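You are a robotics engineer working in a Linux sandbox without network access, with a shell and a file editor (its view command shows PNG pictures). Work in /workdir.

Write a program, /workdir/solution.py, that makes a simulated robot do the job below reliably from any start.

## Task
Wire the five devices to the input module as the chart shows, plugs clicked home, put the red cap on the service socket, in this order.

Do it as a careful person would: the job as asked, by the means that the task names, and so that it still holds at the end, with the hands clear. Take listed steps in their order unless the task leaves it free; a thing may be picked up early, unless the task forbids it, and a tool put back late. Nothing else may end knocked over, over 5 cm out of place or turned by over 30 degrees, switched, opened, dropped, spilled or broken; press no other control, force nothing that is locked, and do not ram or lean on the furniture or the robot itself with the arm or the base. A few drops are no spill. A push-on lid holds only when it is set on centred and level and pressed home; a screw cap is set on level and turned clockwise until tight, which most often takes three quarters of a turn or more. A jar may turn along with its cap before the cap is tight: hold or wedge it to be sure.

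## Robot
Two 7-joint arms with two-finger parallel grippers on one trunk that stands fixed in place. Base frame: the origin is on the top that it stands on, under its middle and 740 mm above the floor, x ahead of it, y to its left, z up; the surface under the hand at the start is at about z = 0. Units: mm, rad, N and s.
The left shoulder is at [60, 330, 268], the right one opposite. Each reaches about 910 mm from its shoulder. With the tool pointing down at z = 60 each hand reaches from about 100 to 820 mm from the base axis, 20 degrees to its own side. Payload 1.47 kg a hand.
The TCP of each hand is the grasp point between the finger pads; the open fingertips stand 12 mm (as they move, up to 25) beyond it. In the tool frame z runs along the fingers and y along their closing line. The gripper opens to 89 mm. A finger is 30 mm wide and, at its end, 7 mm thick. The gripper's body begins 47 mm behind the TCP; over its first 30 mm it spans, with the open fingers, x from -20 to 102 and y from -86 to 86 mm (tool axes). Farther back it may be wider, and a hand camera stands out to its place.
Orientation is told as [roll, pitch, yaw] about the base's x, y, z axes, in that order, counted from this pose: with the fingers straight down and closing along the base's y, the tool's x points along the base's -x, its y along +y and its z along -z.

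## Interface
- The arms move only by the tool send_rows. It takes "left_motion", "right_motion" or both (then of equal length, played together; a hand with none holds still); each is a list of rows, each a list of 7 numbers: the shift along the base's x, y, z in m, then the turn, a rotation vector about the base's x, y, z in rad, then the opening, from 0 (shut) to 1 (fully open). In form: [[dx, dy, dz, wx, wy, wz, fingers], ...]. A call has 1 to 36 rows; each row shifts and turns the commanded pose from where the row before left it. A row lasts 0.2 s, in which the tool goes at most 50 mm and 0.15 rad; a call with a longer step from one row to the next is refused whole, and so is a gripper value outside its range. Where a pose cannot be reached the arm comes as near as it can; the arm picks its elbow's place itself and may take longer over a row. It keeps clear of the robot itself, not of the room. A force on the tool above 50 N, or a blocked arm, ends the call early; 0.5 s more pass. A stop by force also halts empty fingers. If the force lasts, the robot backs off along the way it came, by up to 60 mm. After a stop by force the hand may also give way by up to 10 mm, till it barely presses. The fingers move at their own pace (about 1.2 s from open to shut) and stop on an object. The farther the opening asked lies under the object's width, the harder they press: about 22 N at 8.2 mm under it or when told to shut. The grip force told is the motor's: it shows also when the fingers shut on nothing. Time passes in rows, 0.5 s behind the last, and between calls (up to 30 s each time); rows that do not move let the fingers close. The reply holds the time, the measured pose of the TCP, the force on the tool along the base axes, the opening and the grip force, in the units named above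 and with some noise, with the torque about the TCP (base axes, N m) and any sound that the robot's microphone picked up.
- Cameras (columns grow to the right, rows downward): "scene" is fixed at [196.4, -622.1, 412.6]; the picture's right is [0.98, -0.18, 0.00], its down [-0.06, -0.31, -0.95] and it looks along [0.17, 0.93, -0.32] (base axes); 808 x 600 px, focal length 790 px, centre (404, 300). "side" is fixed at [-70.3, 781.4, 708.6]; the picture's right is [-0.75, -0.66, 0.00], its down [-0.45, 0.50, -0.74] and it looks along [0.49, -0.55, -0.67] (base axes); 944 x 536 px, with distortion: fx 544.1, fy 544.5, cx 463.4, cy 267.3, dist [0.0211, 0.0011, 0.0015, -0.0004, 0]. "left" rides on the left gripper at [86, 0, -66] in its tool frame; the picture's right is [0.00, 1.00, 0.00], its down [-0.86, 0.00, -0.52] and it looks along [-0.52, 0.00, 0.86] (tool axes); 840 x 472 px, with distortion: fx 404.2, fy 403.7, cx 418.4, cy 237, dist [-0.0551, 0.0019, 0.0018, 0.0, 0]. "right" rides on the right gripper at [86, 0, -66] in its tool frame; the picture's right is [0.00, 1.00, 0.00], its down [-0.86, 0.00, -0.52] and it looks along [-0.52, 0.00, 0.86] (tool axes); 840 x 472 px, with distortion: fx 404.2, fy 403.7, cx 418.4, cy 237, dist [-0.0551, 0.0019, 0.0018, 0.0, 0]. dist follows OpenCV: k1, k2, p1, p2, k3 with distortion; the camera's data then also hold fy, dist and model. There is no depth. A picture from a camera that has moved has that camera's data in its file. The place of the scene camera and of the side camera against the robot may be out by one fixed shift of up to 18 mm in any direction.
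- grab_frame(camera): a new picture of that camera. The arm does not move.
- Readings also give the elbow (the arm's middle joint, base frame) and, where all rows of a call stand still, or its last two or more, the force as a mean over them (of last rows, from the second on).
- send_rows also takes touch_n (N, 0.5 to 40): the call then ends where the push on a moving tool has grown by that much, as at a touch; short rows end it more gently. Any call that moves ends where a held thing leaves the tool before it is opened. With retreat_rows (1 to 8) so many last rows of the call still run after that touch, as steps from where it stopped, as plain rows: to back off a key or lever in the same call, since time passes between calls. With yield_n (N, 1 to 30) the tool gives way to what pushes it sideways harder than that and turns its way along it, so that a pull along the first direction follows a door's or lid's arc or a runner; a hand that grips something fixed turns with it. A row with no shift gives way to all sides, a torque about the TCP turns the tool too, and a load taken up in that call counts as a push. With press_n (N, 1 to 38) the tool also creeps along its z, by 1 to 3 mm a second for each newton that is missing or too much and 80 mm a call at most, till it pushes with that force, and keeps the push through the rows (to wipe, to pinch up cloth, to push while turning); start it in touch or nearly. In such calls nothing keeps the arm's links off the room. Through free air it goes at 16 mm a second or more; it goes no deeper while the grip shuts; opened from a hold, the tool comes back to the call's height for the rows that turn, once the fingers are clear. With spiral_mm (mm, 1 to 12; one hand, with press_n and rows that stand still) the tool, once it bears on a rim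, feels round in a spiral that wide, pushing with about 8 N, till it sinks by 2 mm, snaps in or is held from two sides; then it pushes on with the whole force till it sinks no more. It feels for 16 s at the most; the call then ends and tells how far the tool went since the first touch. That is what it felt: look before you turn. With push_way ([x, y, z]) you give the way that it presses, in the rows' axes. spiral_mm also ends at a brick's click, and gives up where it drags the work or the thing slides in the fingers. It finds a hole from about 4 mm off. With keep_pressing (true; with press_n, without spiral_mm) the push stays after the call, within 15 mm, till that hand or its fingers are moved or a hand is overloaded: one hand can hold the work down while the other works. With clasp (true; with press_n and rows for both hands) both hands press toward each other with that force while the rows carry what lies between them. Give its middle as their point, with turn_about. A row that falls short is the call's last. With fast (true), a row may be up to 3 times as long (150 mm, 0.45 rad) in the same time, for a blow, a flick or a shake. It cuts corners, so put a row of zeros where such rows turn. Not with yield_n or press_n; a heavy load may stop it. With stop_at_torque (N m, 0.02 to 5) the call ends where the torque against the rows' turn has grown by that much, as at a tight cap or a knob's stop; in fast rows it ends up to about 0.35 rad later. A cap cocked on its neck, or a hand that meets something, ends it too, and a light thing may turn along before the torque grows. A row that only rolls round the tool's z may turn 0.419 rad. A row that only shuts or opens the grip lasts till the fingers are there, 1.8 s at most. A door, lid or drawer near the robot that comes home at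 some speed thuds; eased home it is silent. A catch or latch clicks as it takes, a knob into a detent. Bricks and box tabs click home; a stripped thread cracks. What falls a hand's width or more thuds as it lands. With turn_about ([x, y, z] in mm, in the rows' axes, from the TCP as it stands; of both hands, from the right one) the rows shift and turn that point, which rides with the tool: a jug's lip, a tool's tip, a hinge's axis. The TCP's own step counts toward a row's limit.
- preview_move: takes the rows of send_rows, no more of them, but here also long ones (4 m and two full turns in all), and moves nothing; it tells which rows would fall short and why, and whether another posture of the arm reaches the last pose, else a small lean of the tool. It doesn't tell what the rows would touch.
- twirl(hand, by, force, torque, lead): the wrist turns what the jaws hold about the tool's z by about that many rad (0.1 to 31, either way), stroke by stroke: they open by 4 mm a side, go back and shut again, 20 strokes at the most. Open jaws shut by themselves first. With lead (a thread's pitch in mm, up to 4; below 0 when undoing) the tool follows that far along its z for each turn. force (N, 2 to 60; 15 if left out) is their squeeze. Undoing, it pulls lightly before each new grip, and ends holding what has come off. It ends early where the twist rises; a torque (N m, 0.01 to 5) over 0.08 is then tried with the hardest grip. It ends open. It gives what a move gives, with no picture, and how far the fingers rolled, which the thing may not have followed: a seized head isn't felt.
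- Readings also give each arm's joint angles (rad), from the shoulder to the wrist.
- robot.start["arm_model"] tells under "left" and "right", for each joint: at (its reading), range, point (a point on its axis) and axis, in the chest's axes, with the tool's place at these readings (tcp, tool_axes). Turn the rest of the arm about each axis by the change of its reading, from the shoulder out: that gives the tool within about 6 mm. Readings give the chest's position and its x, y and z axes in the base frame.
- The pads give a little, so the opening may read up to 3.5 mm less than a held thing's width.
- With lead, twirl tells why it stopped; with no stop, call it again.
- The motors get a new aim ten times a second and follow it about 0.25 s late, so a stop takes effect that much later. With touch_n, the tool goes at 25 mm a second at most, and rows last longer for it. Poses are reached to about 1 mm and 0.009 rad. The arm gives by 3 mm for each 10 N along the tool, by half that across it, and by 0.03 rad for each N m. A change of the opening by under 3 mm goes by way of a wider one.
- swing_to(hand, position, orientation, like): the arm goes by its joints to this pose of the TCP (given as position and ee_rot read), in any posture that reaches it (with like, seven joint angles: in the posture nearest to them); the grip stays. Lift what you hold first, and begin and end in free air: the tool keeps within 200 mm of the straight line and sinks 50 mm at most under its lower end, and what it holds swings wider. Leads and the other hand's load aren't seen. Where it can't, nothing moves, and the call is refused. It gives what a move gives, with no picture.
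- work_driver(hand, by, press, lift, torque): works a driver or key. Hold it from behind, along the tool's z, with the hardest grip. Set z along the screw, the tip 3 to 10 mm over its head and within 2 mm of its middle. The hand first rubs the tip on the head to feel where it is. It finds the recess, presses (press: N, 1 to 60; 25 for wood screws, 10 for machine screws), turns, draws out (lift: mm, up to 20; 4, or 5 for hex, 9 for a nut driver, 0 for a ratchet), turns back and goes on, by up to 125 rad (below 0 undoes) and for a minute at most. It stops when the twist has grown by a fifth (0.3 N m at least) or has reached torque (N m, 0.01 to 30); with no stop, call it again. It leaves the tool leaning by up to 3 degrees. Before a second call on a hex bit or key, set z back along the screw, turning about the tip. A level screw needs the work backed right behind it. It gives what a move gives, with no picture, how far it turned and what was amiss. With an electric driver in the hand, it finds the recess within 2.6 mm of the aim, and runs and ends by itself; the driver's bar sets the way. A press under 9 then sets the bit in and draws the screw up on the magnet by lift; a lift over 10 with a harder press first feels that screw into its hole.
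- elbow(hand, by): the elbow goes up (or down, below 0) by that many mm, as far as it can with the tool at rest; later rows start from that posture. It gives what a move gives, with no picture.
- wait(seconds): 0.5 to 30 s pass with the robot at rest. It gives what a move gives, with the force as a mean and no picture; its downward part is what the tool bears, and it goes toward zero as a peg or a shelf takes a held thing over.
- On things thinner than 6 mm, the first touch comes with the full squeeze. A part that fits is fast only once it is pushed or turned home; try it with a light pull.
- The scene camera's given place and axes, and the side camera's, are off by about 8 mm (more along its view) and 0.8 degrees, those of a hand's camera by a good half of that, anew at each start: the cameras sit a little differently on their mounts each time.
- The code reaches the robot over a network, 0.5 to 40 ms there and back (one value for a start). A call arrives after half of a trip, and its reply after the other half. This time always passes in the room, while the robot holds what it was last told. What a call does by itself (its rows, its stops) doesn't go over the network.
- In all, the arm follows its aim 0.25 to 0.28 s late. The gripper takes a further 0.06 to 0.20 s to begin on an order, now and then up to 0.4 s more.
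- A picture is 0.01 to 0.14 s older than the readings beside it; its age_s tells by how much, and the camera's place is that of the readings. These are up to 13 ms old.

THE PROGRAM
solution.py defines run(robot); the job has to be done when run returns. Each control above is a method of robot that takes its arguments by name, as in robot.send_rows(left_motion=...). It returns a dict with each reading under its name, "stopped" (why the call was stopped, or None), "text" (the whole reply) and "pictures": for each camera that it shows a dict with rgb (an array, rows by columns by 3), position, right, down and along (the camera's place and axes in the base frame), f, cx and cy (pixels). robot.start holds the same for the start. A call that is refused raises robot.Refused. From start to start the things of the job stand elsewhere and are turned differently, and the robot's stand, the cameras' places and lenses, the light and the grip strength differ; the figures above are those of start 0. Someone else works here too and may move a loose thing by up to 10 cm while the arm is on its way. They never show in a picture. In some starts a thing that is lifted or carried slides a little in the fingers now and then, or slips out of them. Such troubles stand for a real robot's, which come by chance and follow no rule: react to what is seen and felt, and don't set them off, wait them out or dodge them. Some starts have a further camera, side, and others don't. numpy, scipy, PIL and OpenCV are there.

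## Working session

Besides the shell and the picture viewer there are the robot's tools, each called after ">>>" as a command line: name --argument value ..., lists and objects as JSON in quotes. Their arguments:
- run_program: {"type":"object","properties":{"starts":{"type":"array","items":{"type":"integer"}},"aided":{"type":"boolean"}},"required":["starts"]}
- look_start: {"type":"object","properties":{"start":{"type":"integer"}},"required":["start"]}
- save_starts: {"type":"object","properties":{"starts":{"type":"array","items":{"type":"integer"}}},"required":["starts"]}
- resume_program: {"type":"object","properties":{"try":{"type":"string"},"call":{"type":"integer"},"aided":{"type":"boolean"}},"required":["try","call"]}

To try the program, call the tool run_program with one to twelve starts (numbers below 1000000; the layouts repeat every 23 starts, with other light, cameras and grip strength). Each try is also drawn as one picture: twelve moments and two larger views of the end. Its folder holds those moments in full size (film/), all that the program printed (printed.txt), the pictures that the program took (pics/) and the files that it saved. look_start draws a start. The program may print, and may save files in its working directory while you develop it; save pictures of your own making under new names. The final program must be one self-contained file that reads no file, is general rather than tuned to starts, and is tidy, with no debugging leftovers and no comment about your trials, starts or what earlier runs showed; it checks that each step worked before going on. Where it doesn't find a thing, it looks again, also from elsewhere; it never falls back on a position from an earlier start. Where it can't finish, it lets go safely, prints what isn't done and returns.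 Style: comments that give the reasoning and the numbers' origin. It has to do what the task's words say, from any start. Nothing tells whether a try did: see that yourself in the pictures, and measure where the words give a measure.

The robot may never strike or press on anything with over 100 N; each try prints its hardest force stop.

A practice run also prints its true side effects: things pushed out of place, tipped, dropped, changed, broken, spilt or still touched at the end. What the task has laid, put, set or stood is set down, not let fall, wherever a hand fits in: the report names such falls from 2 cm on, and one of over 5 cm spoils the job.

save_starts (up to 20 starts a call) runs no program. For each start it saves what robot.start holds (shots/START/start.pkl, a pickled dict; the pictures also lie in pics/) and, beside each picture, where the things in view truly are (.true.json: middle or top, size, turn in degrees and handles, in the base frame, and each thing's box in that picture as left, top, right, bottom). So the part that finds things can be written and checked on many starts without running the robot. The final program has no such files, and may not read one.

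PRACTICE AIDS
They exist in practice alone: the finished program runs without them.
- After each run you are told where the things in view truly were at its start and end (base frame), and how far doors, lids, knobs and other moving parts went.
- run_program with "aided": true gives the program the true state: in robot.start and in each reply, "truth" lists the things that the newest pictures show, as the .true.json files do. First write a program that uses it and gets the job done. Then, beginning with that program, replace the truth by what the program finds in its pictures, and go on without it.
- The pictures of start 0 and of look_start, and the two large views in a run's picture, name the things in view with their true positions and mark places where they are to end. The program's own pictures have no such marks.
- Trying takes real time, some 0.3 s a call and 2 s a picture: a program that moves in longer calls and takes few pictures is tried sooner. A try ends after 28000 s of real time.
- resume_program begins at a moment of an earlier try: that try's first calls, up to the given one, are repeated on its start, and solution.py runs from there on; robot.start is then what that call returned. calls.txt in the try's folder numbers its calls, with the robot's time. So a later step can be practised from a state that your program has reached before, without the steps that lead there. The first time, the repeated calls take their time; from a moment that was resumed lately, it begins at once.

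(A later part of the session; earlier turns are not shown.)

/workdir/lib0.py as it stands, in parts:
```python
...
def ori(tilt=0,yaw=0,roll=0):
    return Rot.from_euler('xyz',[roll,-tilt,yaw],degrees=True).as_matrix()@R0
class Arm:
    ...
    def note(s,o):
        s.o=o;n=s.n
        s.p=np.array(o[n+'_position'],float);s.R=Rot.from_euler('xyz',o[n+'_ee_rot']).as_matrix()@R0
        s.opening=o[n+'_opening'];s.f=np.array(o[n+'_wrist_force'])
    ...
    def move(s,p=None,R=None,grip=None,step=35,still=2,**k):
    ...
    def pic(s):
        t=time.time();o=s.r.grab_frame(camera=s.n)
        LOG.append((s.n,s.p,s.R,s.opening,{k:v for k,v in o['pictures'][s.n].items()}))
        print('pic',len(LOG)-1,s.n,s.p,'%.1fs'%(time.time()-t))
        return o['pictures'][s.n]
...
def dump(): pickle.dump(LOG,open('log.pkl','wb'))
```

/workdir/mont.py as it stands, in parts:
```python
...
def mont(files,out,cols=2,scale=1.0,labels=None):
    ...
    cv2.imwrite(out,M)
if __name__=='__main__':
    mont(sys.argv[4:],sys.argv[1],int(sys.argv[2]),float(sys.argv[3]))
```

View /workdir/v/a.png

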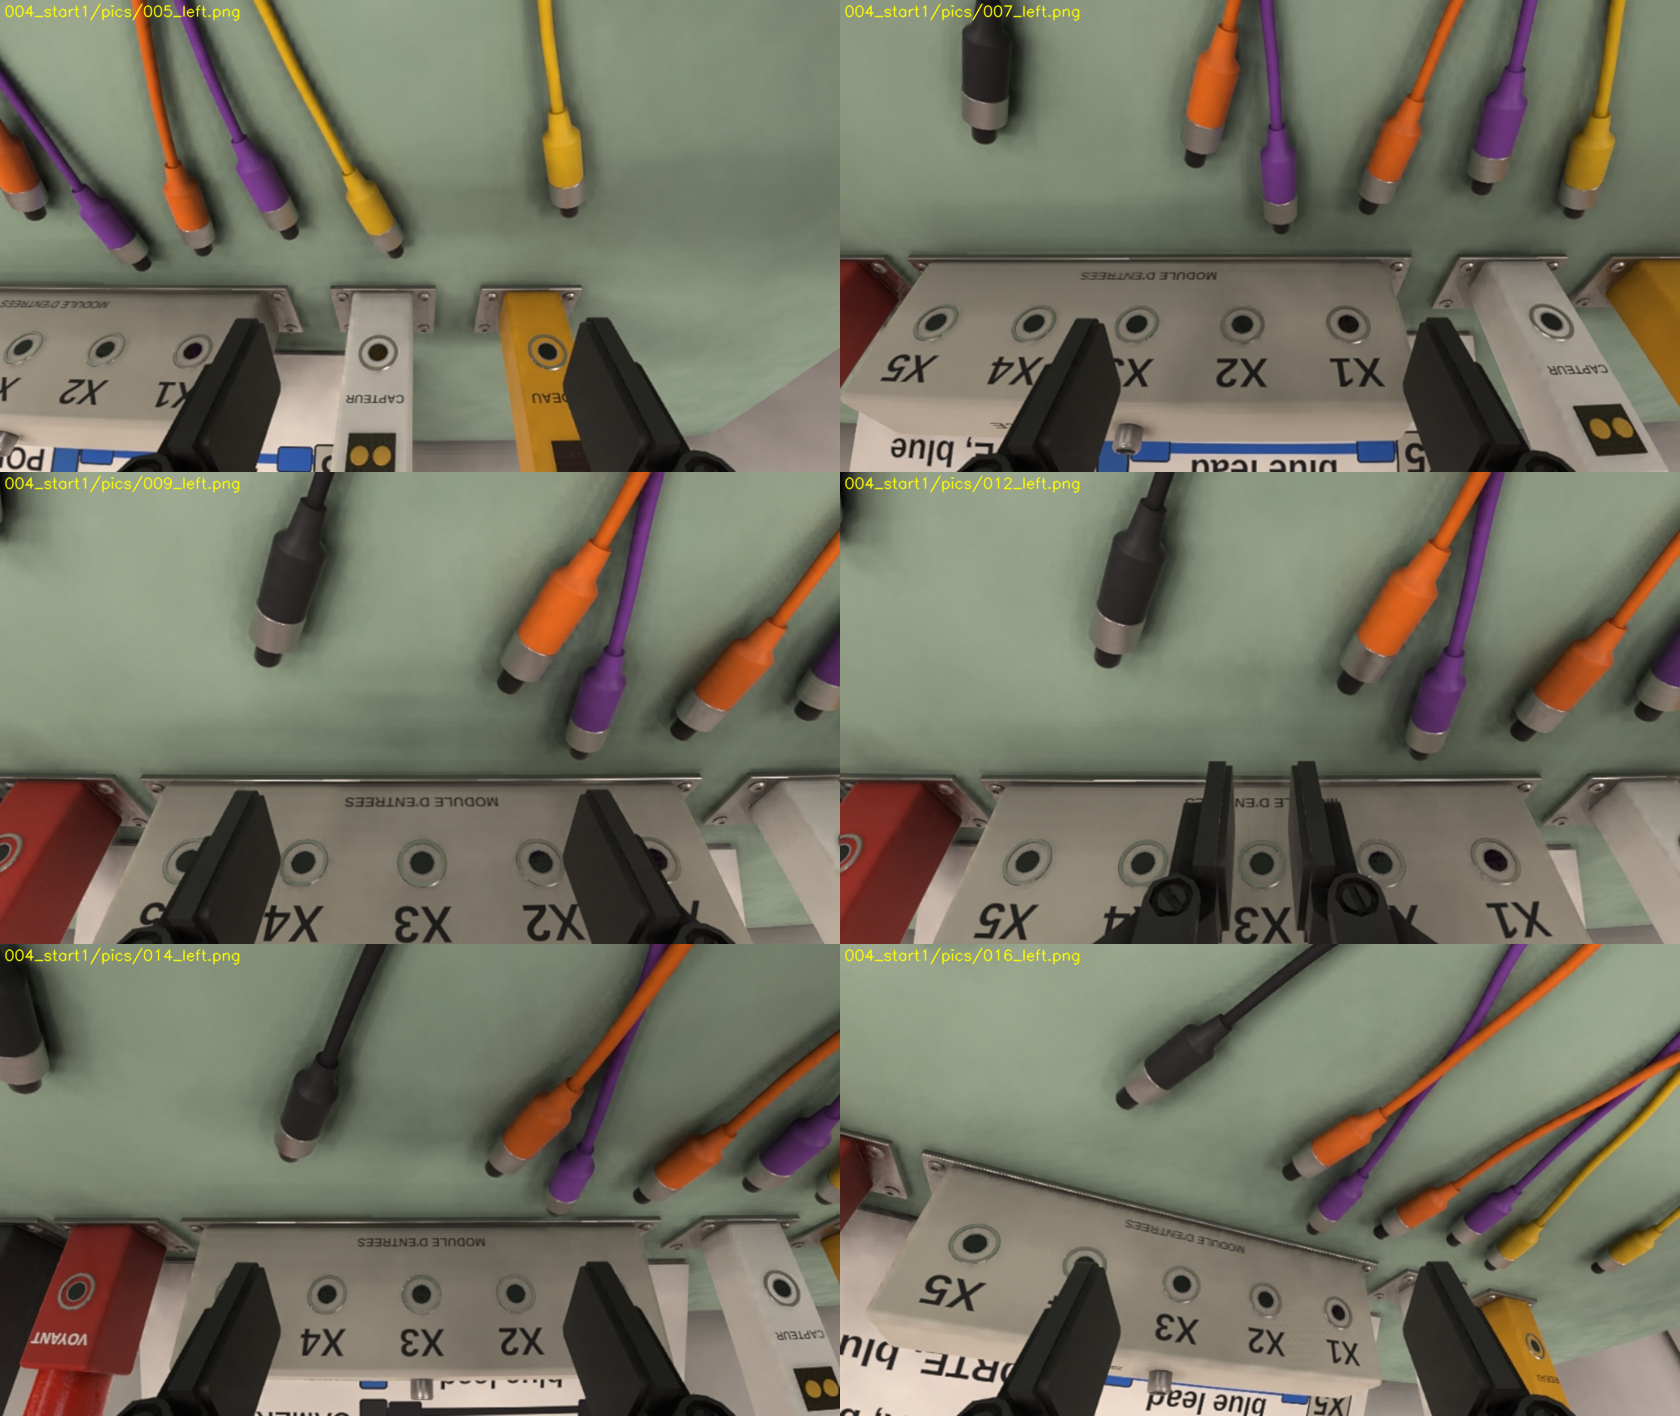

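View /workdir/v/b.png

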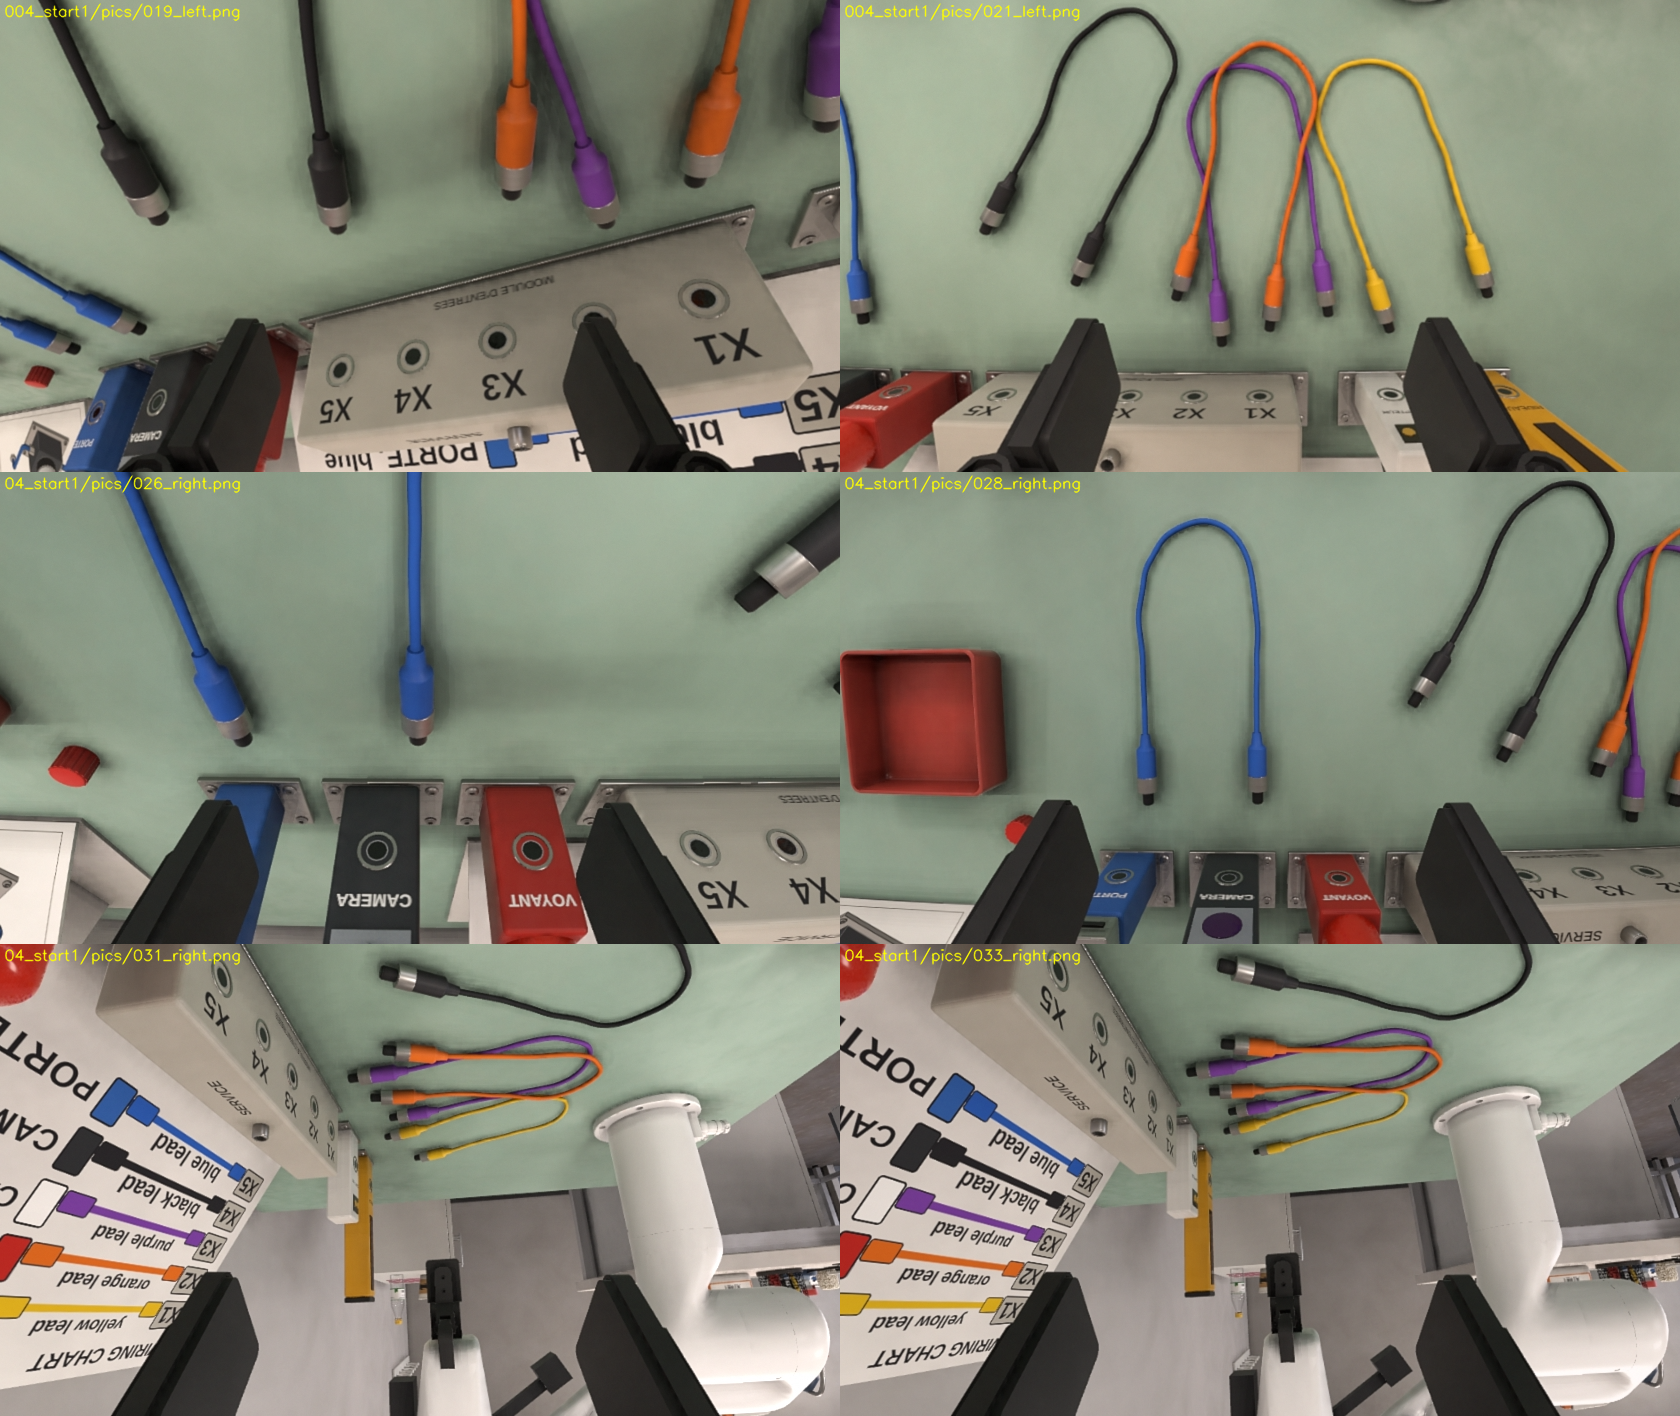

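```bash
cd /workdir; cat > ba0.py <<'E'
import pickle,numpy as np,cv2
from scipy.optimize import least_squares
from scipy.spatial.transform import Rotation as Rot
np.set_printoptions(precision=2,suppress=True,linewidth=150)
L=pickle.load(open('runs/004_start1/log.pkl','rb'))
obs={0:{'X3':(23,348),'X2':(104,349),'X1':(192,351),'W':(378,352),'Y':(547,351)},
1:{'X5':(95,322),'X4':(194,323),'X3':(297,324),'X2':(402,324),'X1':(508,324),'W':(711,321)},
2:{'X4':(303,389),'X3':(422,390),'X2':(540,389)},
3:{'X5':(187,389),'X3':(421,390),'X1':(656,388)},
4:{'R':(75,347),'X4':(326,350),'X3':(421,350),'X2':(515,349),'W':(780,343)},
5:{'X5':(135,299),'X3':(341,340),'X2':(425,355),'X1':(497,368),'Y':(694,401)},
6:{'X5':(340,369),'X4':(413,356),'X3':(496,341),'X1':(703,298),'K':(156,402),'B':(95,413)},
7:{'X5':(161,394),'X2':(353,396),'X1':(419,396)},
8:{'K':(376,378),'R':(532,377),'X5':(699,375),'X4':(786,373)},
9:{'B':(277,404),'K':(393,405),'R':(497,405),'X3':(747,401),'X2':(806,399)},
10:{'X5':(223,35),'X4':(263,91),'X3':(292,133),'X2':(314,165)},
}
def refine(rgb,uv):
    g=cv2.cvtColor(rgb,cv2.COLOR_RGB2GRAY).astype(np.float32)
    r=24;p=cv2.getRectSubPix(g,(2*r+1,2*r+1),uv);p=cv2.resize(p,None,fx=4,fy=4,interpolation=cv2.INTER_CUBIC)
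    c=p.shape[0]//2; lo=p[c-4:c+5,c-4:c+5].mean()
    th=lo+22
    n,lab,st,cen=cv2.connectedComponentsWithStats((p<th).astype(np.uint8))
    k=lab[c,c]
    return np.array(uv)+((cen[k]+.5)/4-.5-r),st[k,4]/16
for i in obs:
    for k in obs[i]:
        u,a=refine(L[i][4]['rgb'],obs[i][k]);print(i,k,u-obs[i][k],a);obs[i][k]=u
def cam(e):
    c=e[4];return np.array(c['position']),np.array([c['right'],c['down'],c['along']]).T
for e in L:
    p,R=cam(e);print(e[0],e[2].T@(p-e[1]),Rot.from_matrix(e[2].T@R).as_euler('xyz',degrees=True),e[4]['age_s'])
def proj(e,P,x):
    c=e[4];p,R=cam(e);p=p+R@x[:3];R=R@Rot.from_rotvec(x[3:6]).as_matrix()
    q=(P-p)@R
    K=np.array([[c['f'],0,c['cx']],[0,c['fy'],c['cy']],[0,0,1]])
    return cv2.projectPoints(q.reshape(1,3),np.zeros(3),np.zeros(3),K,np.array(c['dist']))[0].ravel()
names=['Y','W','X1','X2','X3','X4','X5','R','K','B']
P0=np.array([[430,y,45] for y in (340,270,190,145,100,55,10,-70,-130,-190)],float)
def res(x):
    P=x[12:].reshape(-1,3);r=[]
    for i in obs:
        h=x[:6] if L[i][0]=='left' else x[6:12]
        for k,u in obs[i].items(): r+=list(proj(L[i],P[names.index(k)],h)-u)
    return np.r_[r,x[[0,1,2,6,7,8]]/4*.3,x[[3,4,5,9,10,11]]/.008*.3]
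s=least_squares(res,np.r_[np.zeros(12),P0.ravel()],loss='soft_l1',f_scale=.5)
print(s.x[:3],np.degrees(s.x[3:6]),s.x[6:9],np.degrees(s.x[9:12]));print(s.x[12:].reshape(-1,3));print(s.fun)
E
python3 ba0.py; python3 - <<'E'
import cv2
a=cv2.imread('/workdir/runs/004_start1/pics/009_left.png')[350:430,260:580]
b=cv2.imread('/workdir/runs/004_start1/pics/026_right.png')[340:420,330:650]
c=cv2.imread('/workdir/runs/004_start1/pics/005_left.png')[310:390,300:620]
import numpy as np
cv2.imwrite('/workdir/v/a.png',cv2.resize(np.vstack([a,b,c]),None,fx=4,fy=4,interpolation=cv2.INTER_CUBIC))
E
```

```text
0 X3 [-0.26 -1.13] 166.5
0 X2 [0.75 0.04] 189.1875
0 X1 [ 0.34 -0.43] 193.875
0 W [-0.39 -0.08] 230.0625
0 Y [0.13 0.08] 211.75
1 X5 [ 0.45 -0.17] 227.125
1 X4 [-0.68 -0.01] 250.4375
1 X3 [-0.76 -0.25] 263.875
1 X2 [-0.09 -0.03] 265.9375
1 X1 [-0.12 -0.48] 259.1875
1 W [0.12 0.13] 235.8125
2 X4 [-0.27  1.05] 384.5625
2 X3 [-0.39  0.38] 397.6875
2 X2 [0.25 0.36] 393.1875
3 X5 [0.08 0.07] 362.375
3 X3 [0.38 1.12] 405.0
3 X1 [-0.96 -0.24] 337.8125
4 R [ 1.18 -0.13] 203.375
4 X4 [ 0.58 -0.1 ] 243.3125
4 X3 [ 0.03 -0.19] 254.125
4 X2 [0.4  0.22] 251.5625
4 W [1.61 0.83] 198.125
5 X5 [-0.48  0.09] 330.625
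5 X3 [ 0.43 -0.41] 217.125
5 X2 [0.37 0.18] 172.5
5 X1 [0.85 0.15] 127.125
5 Y [0.88 0.53] 54.875
6 X5 [-0.4  0.7] 134.0625
6 X4 [-0.51  0.12] 172.0625
6 X3 [ 0.77 -1.05] 215.0625
6 X1 [-0.1   0.08] 329.125
6 K [-0.02 -0.52] 159.3125
6 B [ 1.13 -0.88] 33.875
7 X5 [0.66 0.23] 41.0625
7 X2 [ 0.61 -0.04] 49.0
7 X1 [ 0.45 -0.19] 48.125
8 K [ 0.75 -0.11] 243.125
8 R [0.03 1.1 ] 246.75
8 X5 [0.61 1.05] 218.6875
8 X4 [0.18 0.73] 197.1875
9 B [ 1.83 -0.34] 63.0625
9 K [-4.67  0.24] 62.875
9 R [1.6  0.63] 60.5625
9 X3 [0.13 0.23] 50.1875
9 X2 [0.39 0.02] 46.3125
10 X5 [-1.35 -2.04] 112.5
10 X4 [-0.14 -0.26] 61.125
10 X3 [ 0.17 -0.81] 31.3125
10 X2 [-0.08 -2.44] 22.875
left [ 86.29  -0.33 -66.62] [-31.19   0.06  89.88] 0.021
left [ 85.95  -0.23 -66.33] [-31.19   0.03  89.98] 0.04
left [ 86.12  -0.53 -66.47] [-31.18   0.09  89.86] 0.027
left [ 86.02  -0.53 -66.45] [-31.16   0.06  89.86] 0.042
left [ 86.11  -0.42 -66.36] [-31.23   0.    89.95] 0.027
left [ 86.44  -0.63 -66.14] [-31.23   0.05  89.83] 0.036
left [ 85.76  -0.46 -66.33] [-31.17   0.04  89.91] 0.019
left [ 86.47  -0.35 -66.5 ] [-31.22  -0.11  89.9 ] 0.045
right [ 87.13   0.63 -66.95] [-31.14  -0.03  89.91] 0.02
right [ 87.19   0.33 -66.12] [-31.18  -0.05  89.94] 0.048
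right [ 86.15   0.98 -66.26] [-31.08  -0.03  89.96] 0.049
right [ 86.09   1.08 -66.26] [-31.14  -0.01  89.94] 0.039
[-1.08 -0.74 -8.95] [-0.03  0.11  0.2 ] [-1.9  -0.92  5.26] [ 0.05  0.17 -0.3 ]
[[ 430.3   389.57   45.82]
 [ 430.15  299.44   46.  ]
 [ 430.06  199.45   45.93]
 [ 429.93  149.44   46.01]
 [ 429.85   99.48   45.97]
 [ 429.53   49.63   46.12]
 [ 429.81   -0.4    46.01]
 [ 429.82  -90.86   45.72]
 [ 429.6  -171.27   45.52]
 [ 429.77 -251.26   45.42]]
[-0.08  0.16 -0.07  0.13 -0.    0.08 -0.06  0.16  0.01 -0.17 -0.09 -0.01 -0.17 -0.11  0.01 -0.12 -0.01 -0.1   0.03 -0.12  0.14 -0.03  0.   -0.01
 -0.14 -0.08 -0.23  0.02 -0.04 -0.01 -0.04 -0.11 -0.13 -0.02 -0.17 -0.31  0.41  0.1   0.28 -0.07  0.21 -0.1  -0.09 -0.16  0.11  0.17 -0.02  0.24
 -0.03  0.32 -0.    0.33 -0.06  0.28  0.03  0.24  0.02  0.16 -0.02  0.08 -0.09 -0.02  0.02  0.27 -0.34 -0.3   0.56 -0.6   0.3  -0.23  0.31 -0.16
 -0.08 -0.19 -0.11  0.11 -0.17  0.13 -0.52 -0.05  0.12  0.39  0.13  0.04  0.5   0.18  0.36 -0.02  0.04 -0.04 -0.02 -0.15  0.36  0.16 -0.17 -0.38
 -0.19 -0.18 -0.08 -0.06 -0.67 -0.14 -0.07  0.39 -0.02  0.07  0.13  0.03  0.11 -0.2 ]
```

View /workdir/v/a.png

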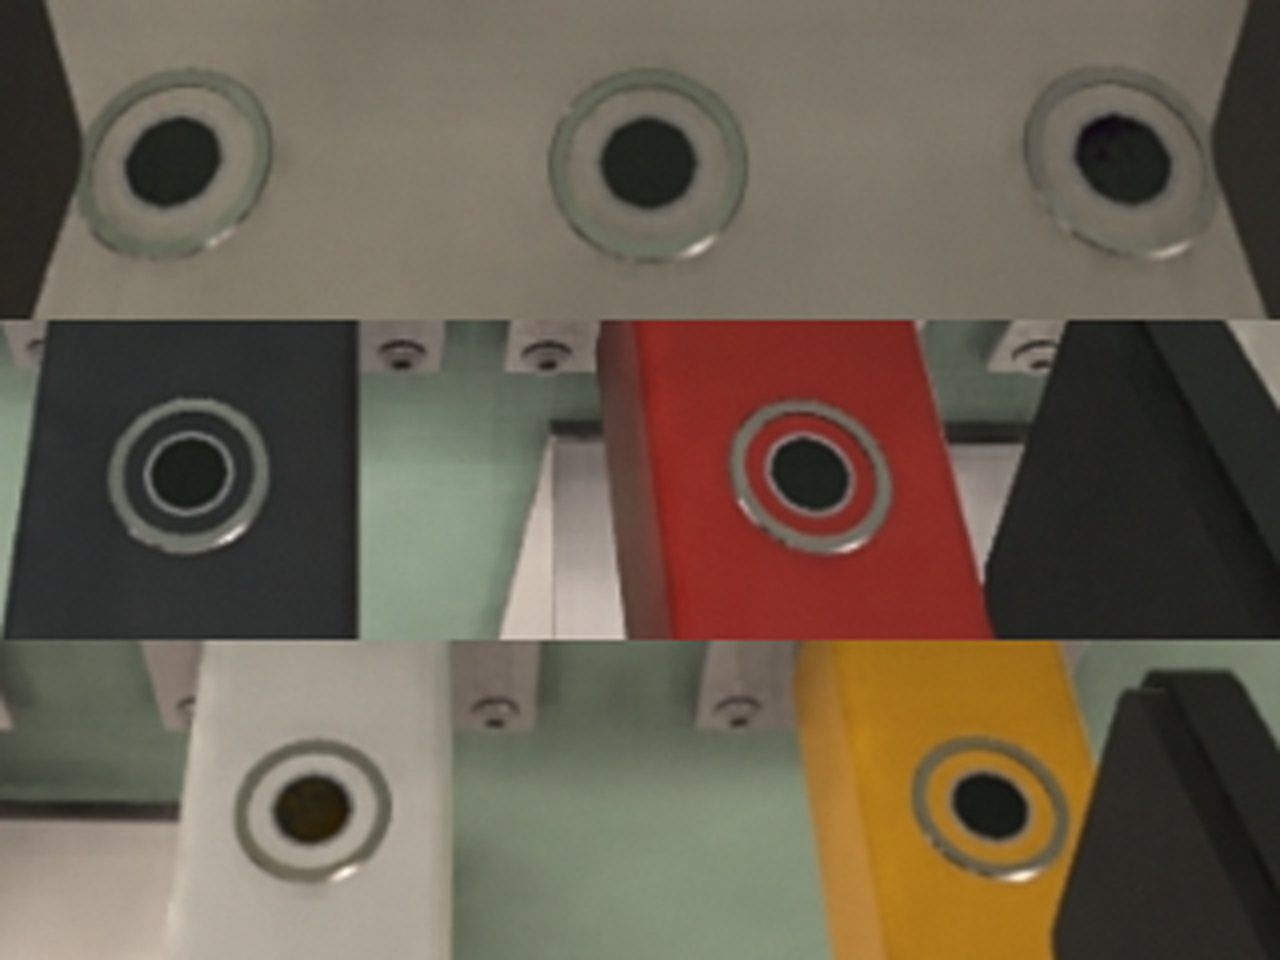

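```bash
cd /workdir; cat >> ba0.py <<'E'
X=s.x
def projN(e,P):
    x=X[:6] if e[0]=='left' else X[6:12]
    c=e[4];p,R=cam(e);p=p+R@x[:3];R=R@Rot.from_rotvec(x[3:6]).as_matrix()
    q=(P.reshape(-1,3)-p)@R
    K=np.array([[c['f'],0,c['cx']],[0,c['fy'],c['cy']],[0,0,1]])
    return cv2.projectPoints(q,np.zeros(3),np.zeros(3),K,np.array(c['dist']))[0].reshape(P.shape[:-1]+(2,)).astype(np.float32)
def rect(e,o,a,b,A,B,s,grid=10):
    aa,bb=np.meshgrid(np.arange(A[0],A[1],1/s),np.arange(B[0],B[1],1/s))
    P=np.array(o,float)+aa[...,None]*np.array(a)+bb[...,None]*np.array(b)
    m=projN(e,P);im=cv2.remap(e[4]['rgb'][...,::-1].copy(),m[...,0],m[...,1],cv2.INTER_CUBIC)
    for v in range(int(np.ceil(A[0]/grid))*grid,A[1],grid):
        x=int((v-A[0])*s);cv2.line(im,(x,0),(x,12),(255,255,255),1);cv2.putText(im,str(v),(x+2,22),0,.4,(255,255,255));im[::6,x]=255
    for v in range(int(np.ceil(B[0]/grid))*grid,B[1],grid):
        y=int((v-B[0])*s);cv2.putText(im,str(v),(2,y),0,.4,(255,255,255));im[y,::6]=255
    return im
if __name__=='__main__':
    from mont import mont
    def ax(d):d=np.radians(d);return [np.cos(d),np.sin(d),0],[-np.sin(d),np.cos(d),0]
    ims=[rect(L[7],[366,301,8],*ax(19),(-40,40),(-16,16),10),rect(L[9],[358,-150,8],*ax(1),(-40,40),(-16,16),10),
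    rect(L[2],[325,59,8],*ax(-27),(-40,40),(-16,16),10),rect(L[8],[283,-15,8],*ax(-31),(-40,40),(-16,16),10),
    rect(L[10],[325,59,8],ax(-27)[0],[0,0,-1],(-40,40),(-16,16),10),
    rect(L[10],L[7][1]*0+[329.5,249.8,199.7],[1,0,0],[0,0,-1],(-130,70),(-130,40),4),
    rect(L[8],[430,0,0],[0,-1,0],[0,0,-1],(-20,380),(-140,10),2),
    rect(L[7],[430,0,0],[0,-1,0],[0,0,-1],(-420,-20),(-220,10),2),]
    mont(ims[:5],'v/a.png',2);mont(ims[5:],'v/b.png',2)
E
python3 ba0.py >/dev/null
```

```text
(no output)
```

View /workdir/v/a.png

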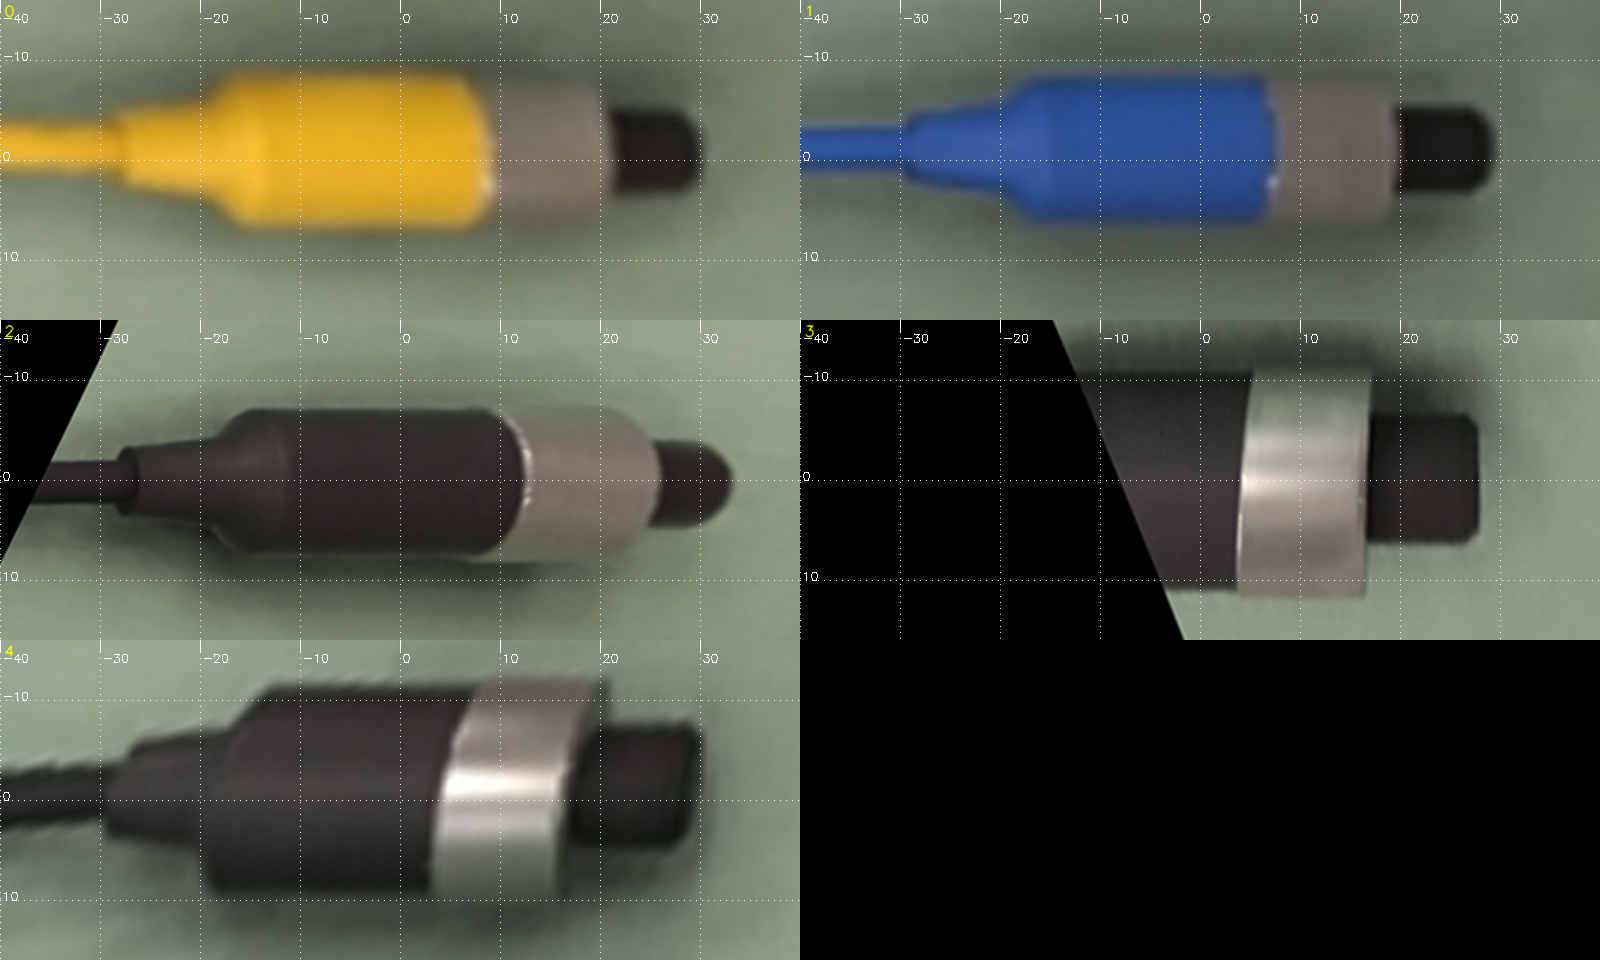

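View /workdir/v/b.png

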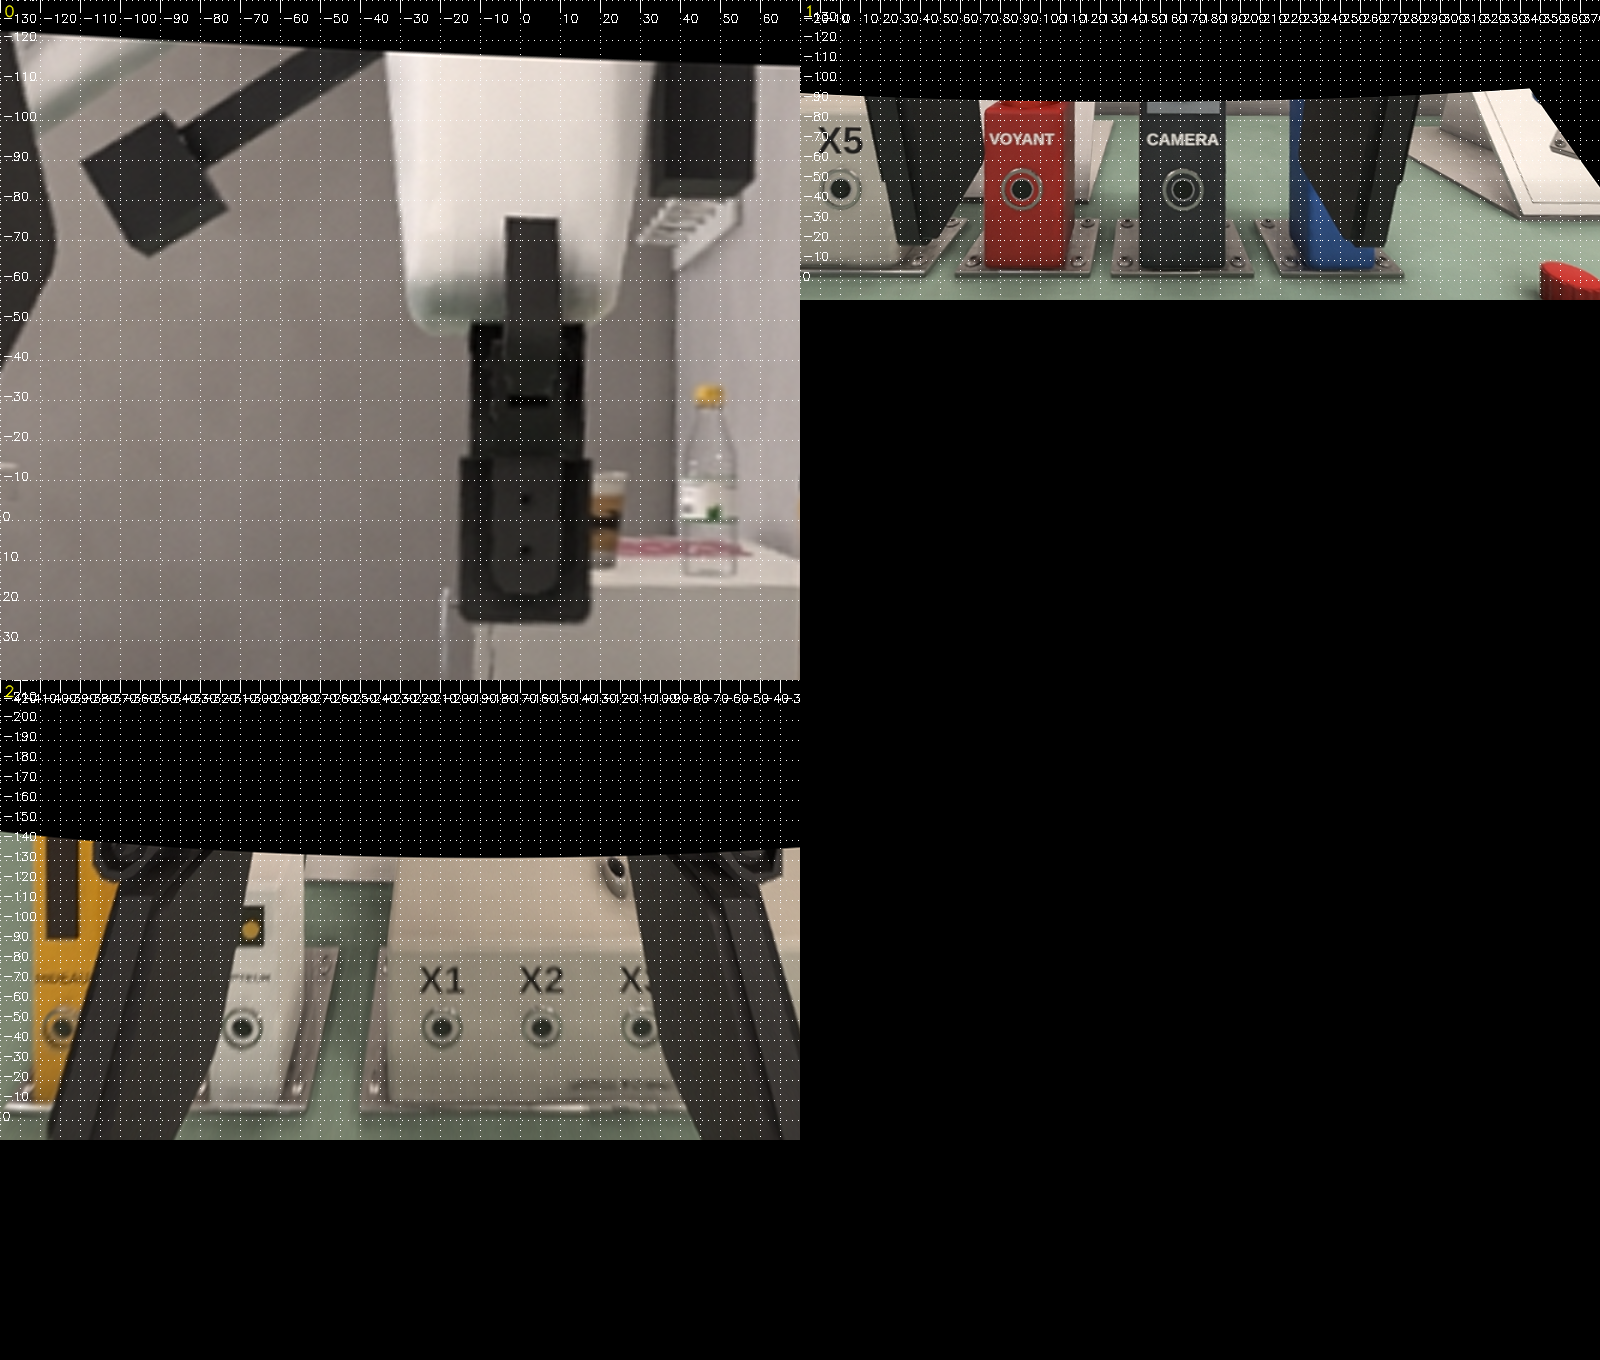

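```bash
cd /workdir; cat >> lib0.py <<'E'
def settle(A,p,R,n=2):
    for i in range(n):
        e=np.array(p)-A.p
        if np.linalg.norm(e)<0.4:break
        A.move(A.cp+e,None,still=2)
def plugs(robot,name):
    o=robot.grab_frame(camera='scene')
    T=[t for t in o['truth'] if t['name']==name+' plug']
    print([(t['name'],t['centre'],t['yaw']+90,t['tilt']) for t in o['truth'] if 'plug' in t['name']])
    return T
def pick(A,t,tilt):
    yaw=t['yaw']+90;R=ori(tilt,yaw);a=np.array([np.cos(np.radians(yaw)),np.sin(np.radians(yaw)),0])
    g=np.array(t['centre'],float)-4*a;g[2]=7.5
    tz=1.2+15*np.sin(np.radians(tilt))+24*np.cos(np.radians(tilt))
    d=(tz-7.5)/np.cos(np.radians(tilt));p=g-d*R[:,2]
    A.move([A.cp[0],A.cp[1],max(A.cp[2],110)],None)
    A.move(p+[0,0,80],R,grip=0.36);A.move(p+[0,0,15]);settle(A,p+[0,0,15],R);A.pic()
    A.move(A.cp-[0,0,15],step=5,touch_n=5)
    A.move(grip=0,still=4);A.pic()
    nose=A.R.T@(g+32.5*a-A.p)
    A.move(A.cp+[0,0,35],step=15);A.pic()
    return nose
E
cat > e2.py <<'E'
def run(robot):
    L=Arm(robot,'left');Rr=Arm(robot,'right')
    Y=100
    Rr.move([330,-300,300],ori(0))
    L.move([330,300,250],ori(0))
    tilt=8
    for name,k,ys in (('yellow',1,200),('yellow',0,390)):
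        T=plugs(robot,name);t=T[k]
        nose=pick(L,t,tilt);print('nose',nose)
        R=ori(tilt,0,0 if ys<300 else -30);S=np.array([430,ys-0.5,46])
        p=S-R@nose
        L.move(p-[25,0,0],R,step=20);L.move(p-[4,0,0],R,step=10);settle(L,p-[4,0,0],R);L.pic()
        for i in range(10):
            L.move(L.cp+[2.,0,0],still=2)
            if 'click' in L.o['text'] or L.f[0]<-30:break
        L.pic();
        L.move(L.cp+[-3.,0,0],still=2);L.move(L.cp+[-1.,0,0],still=2)
        L.move(grip=0.3,still=3);L.pic()
        L.move(L.cp-R[:,2]*30+[-10,0,0]);L.move([330,ys,200],ori(-15));L.pic()
    plugs(robot,'')
    dump()
E
cat lib0.py e2.py > solution.py
```

```text
(no output)
```

>>> run_program --starts '[1]' --aided true

```text
start 1: the program ran to its end; ended at 78 s after 73 calls; force stops 0; side effects: none; picture: runs/005_start1/film.png
truly, at the start (base frame, mm): yellow lead middle [241.0, 303.0, 3.0]; yellow plug middle [337.0, 384.0, 8.0], turned -71.0 degrees; yellow plug middle [366.0, 301.0, 8.0], turned -71.0 degrees; orange lead middle [236.0, 200.0, 6.0]; orange plug middle [363.0, 212.0, 8.0], turned -98.0 degrees; orange plug middle [337.0, 139.0, 8.0], turned -107.0 degrees; purple lead middle [247.0, 193.0, 3.0]; purple plug middle [351.0, 253.0, 8.0], turned -81.0 degrees; purple plug middle [375.0, 167.0, 8.0], turned -86.0 degrees; black lead middle [201.0, 77.0, 3.0]; black plug middle [325.0, 59.0, 8.0], turned -117.0 degrees; black plug middle [283.0, -15.0, 8.0], turned -121.0 degrees; blue lead middle [242.0, -196.0, 3.0]; blue plug middle [358.0, -150.0, 8.0], turned -89.0 degrees; blue plug middle [360.0, -238.0, 8.0], turned -89.0 degrees; service socket middle [452.0, 100.0, 90.0], turned -90.0 degrees
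truly, at the end (base frame, mm): yellow lead middle [306.0, 296.0, 23.0]; yellow plug middle [412.0, 391.0, 45.0], turned -94.0 degrees; yellow plug middle [413.0, 200.0, 45.0], turned -90.0 degrees; orange lead middle [235.0, 200.0, 6.0]; orange plug middle [363.0, 212.0, 8.0], turned -98.0 degrees; orange plug middle [337.0, 138.0, 8.0], turned -107.0 degrees; purple lead middle [247.0, 193.0, 3.0]; purple plug middle [351.0, 253.0, 8.0], turned -81.0 degrees; purple plug middle [375.0, 167.0, 8.0], turned -86.0 degrees; black lead middle [201.0, 77.0, 3.0]; black plug middle [325.0, 59.0, 8.0], turned -117.0 degrees; black plug middle [283.0, -15.0, 8.0], turned -121.0 degrees; blue lead middle [242.0, -196.0, 3.0]; blue plug middle [358.0, -150.0, 8.0], turned -89.0 degrees; blue plug middle [360.0, -238.0, 8.0], turned -89.0 degrees; service socket middle [452.0, 100.0, 90.0], turned -90.0 degrees
-0.     0.004 -0.003]
left t 65.7 p [399.  402.6  62. ] rot [-0.524, -0.134, -0.005] f [-7.6  0.7  0.7] m [0.0, 0.1, -0.05] open 15.2 28.0 stop None [] 1.5s
      err [-2.7 -0.2  0.5] [-0.     0.006 -0.005]
left t 66.8 p [400.1 402.4  62.3] rot [-0.523, -0.131, -0.006] f [-14.5   1.4   3.1] m [-0.01, 0.09, -0.06] open 15.2 27.9 stop None [] 1.5s
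      err [-3.6 -0.4  0.8] [ 0.001  0.009 -0.006]
left t 68.0 p [402.2 402.4  62.1] rot [-0.523, -0.131, -0.006] f [-11.7   0.7   3.3] m [0.0, 0.16, -0.07] open 15.2 27.7 stop None [] 1.4s
      err [-3.5 -0.4  0.6] [ 0.001  0.009 -0.006]
left t 69.1 p [403.6 402.3  62.2] rot [-0.524, -0.131, -0.007] f [-11.8   0.    1.8] m [-0.04, 0.15, -0.09] open 15.2 28.3 stop None [] 1.6s
     ['heard: snap']
      err [-4.1 -0.5  0.7] [-0.     0.009 -0.007]
left t 70.2 p [404.4 402.1  62.2] rot [-0.524, -0.127, -0.006] f [-15.4   1.8   3.2] m [-0.02, 0.11, -0.03] open 15.2 27.7 stop None [] 1.7s
      err [-5.3 -0.7  0.7] [-0.     0.013 -0.006]
pic 11 left [404.4 402.1  62.2] 1.4s
left t 71.4 p [404.3 402.1  62. ] rot [-0.524, -0.133, -0.004] f [-11.7  -0.5   3.2] m [0.01, 0.13, -0.01] open 15.2 27.7 stop None [] 1.2s
      err [-2.4 -0.7  0.5] [-0.     0.007 -0.004]
left t 72.5 p [404.3 402.1  62. ] rot [-0.523, -0.134, -0.003] f [-6.  -1.5 -0.1] m [0.01, 0.12, 0.0] open 15.2 27.9 stop None [] 1.1s
      err [-1.4 -0.7  0.5] [ 0.001  0.006 -0.003]
left t 74.7 p [404.3 402.   62. ] rot [-0.524, -0.133, -0.004] f [ 0.5  0.3 -0.3] m [-0.01, 0.0, 0.0] open 27.3 0.0 stop None [] 1.8s
      err [-1.4 -0.8  0.5] [-0.     0.007 -0.004]
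pic 12 left [404.3 402.   62. ] 1.5s
left t 75.8 p [389.7 418.5  85. ] rot [-0.522, -0.141, -0.003] f [ 0.1  0.5 -0.4] m [0.04, -0.03, -0.01] open 27.3 0.1 stop None [] 0.9s
      err [-2.4  0.7 -2.2] [ 0.002 -0.001 -0.003]
left t 77.9 p [331.2 388.9 200.7] rot [-0.002, 0.26, 0.0] f [0.4 1.1 0. ] m [0.02, 0.0, -0.02] open 27.3 0.1 stop None [] 1.5s
      err [ 1.2 -1.1  0.7] [-0.002 -0.002  0.001]
pic 13 left [331.2 388.9 200.7] 1.3s
[('yellow plug', [412.0, 391.0, 45.0], -4.0, 91), ('yellow plug', [413.0, 200.0, 45.0], 0.0, 90), ('orange plug', [363.0, 212.0, 8.0], -8.0, 90), ('orange plug', [337.0, 138.0, 8.0], -17.0, 90), ('purple plug', [351.0, 253.0, 8.0], 9.0, 90), ('purple plug', [375.0, 167.0, 8.0], 4.0, 90), ('black plug', [325.0, 59.0, 8.0], -27.0, 90), ('black plug', [283.0, -15.0, 8.0], -31.0, 90), ('blue plug', [358.0, -150.0, 8.0], 1.0, 90), ('blue plug', [360.0, -238.0, 8.0], 1.0, 90)]
```

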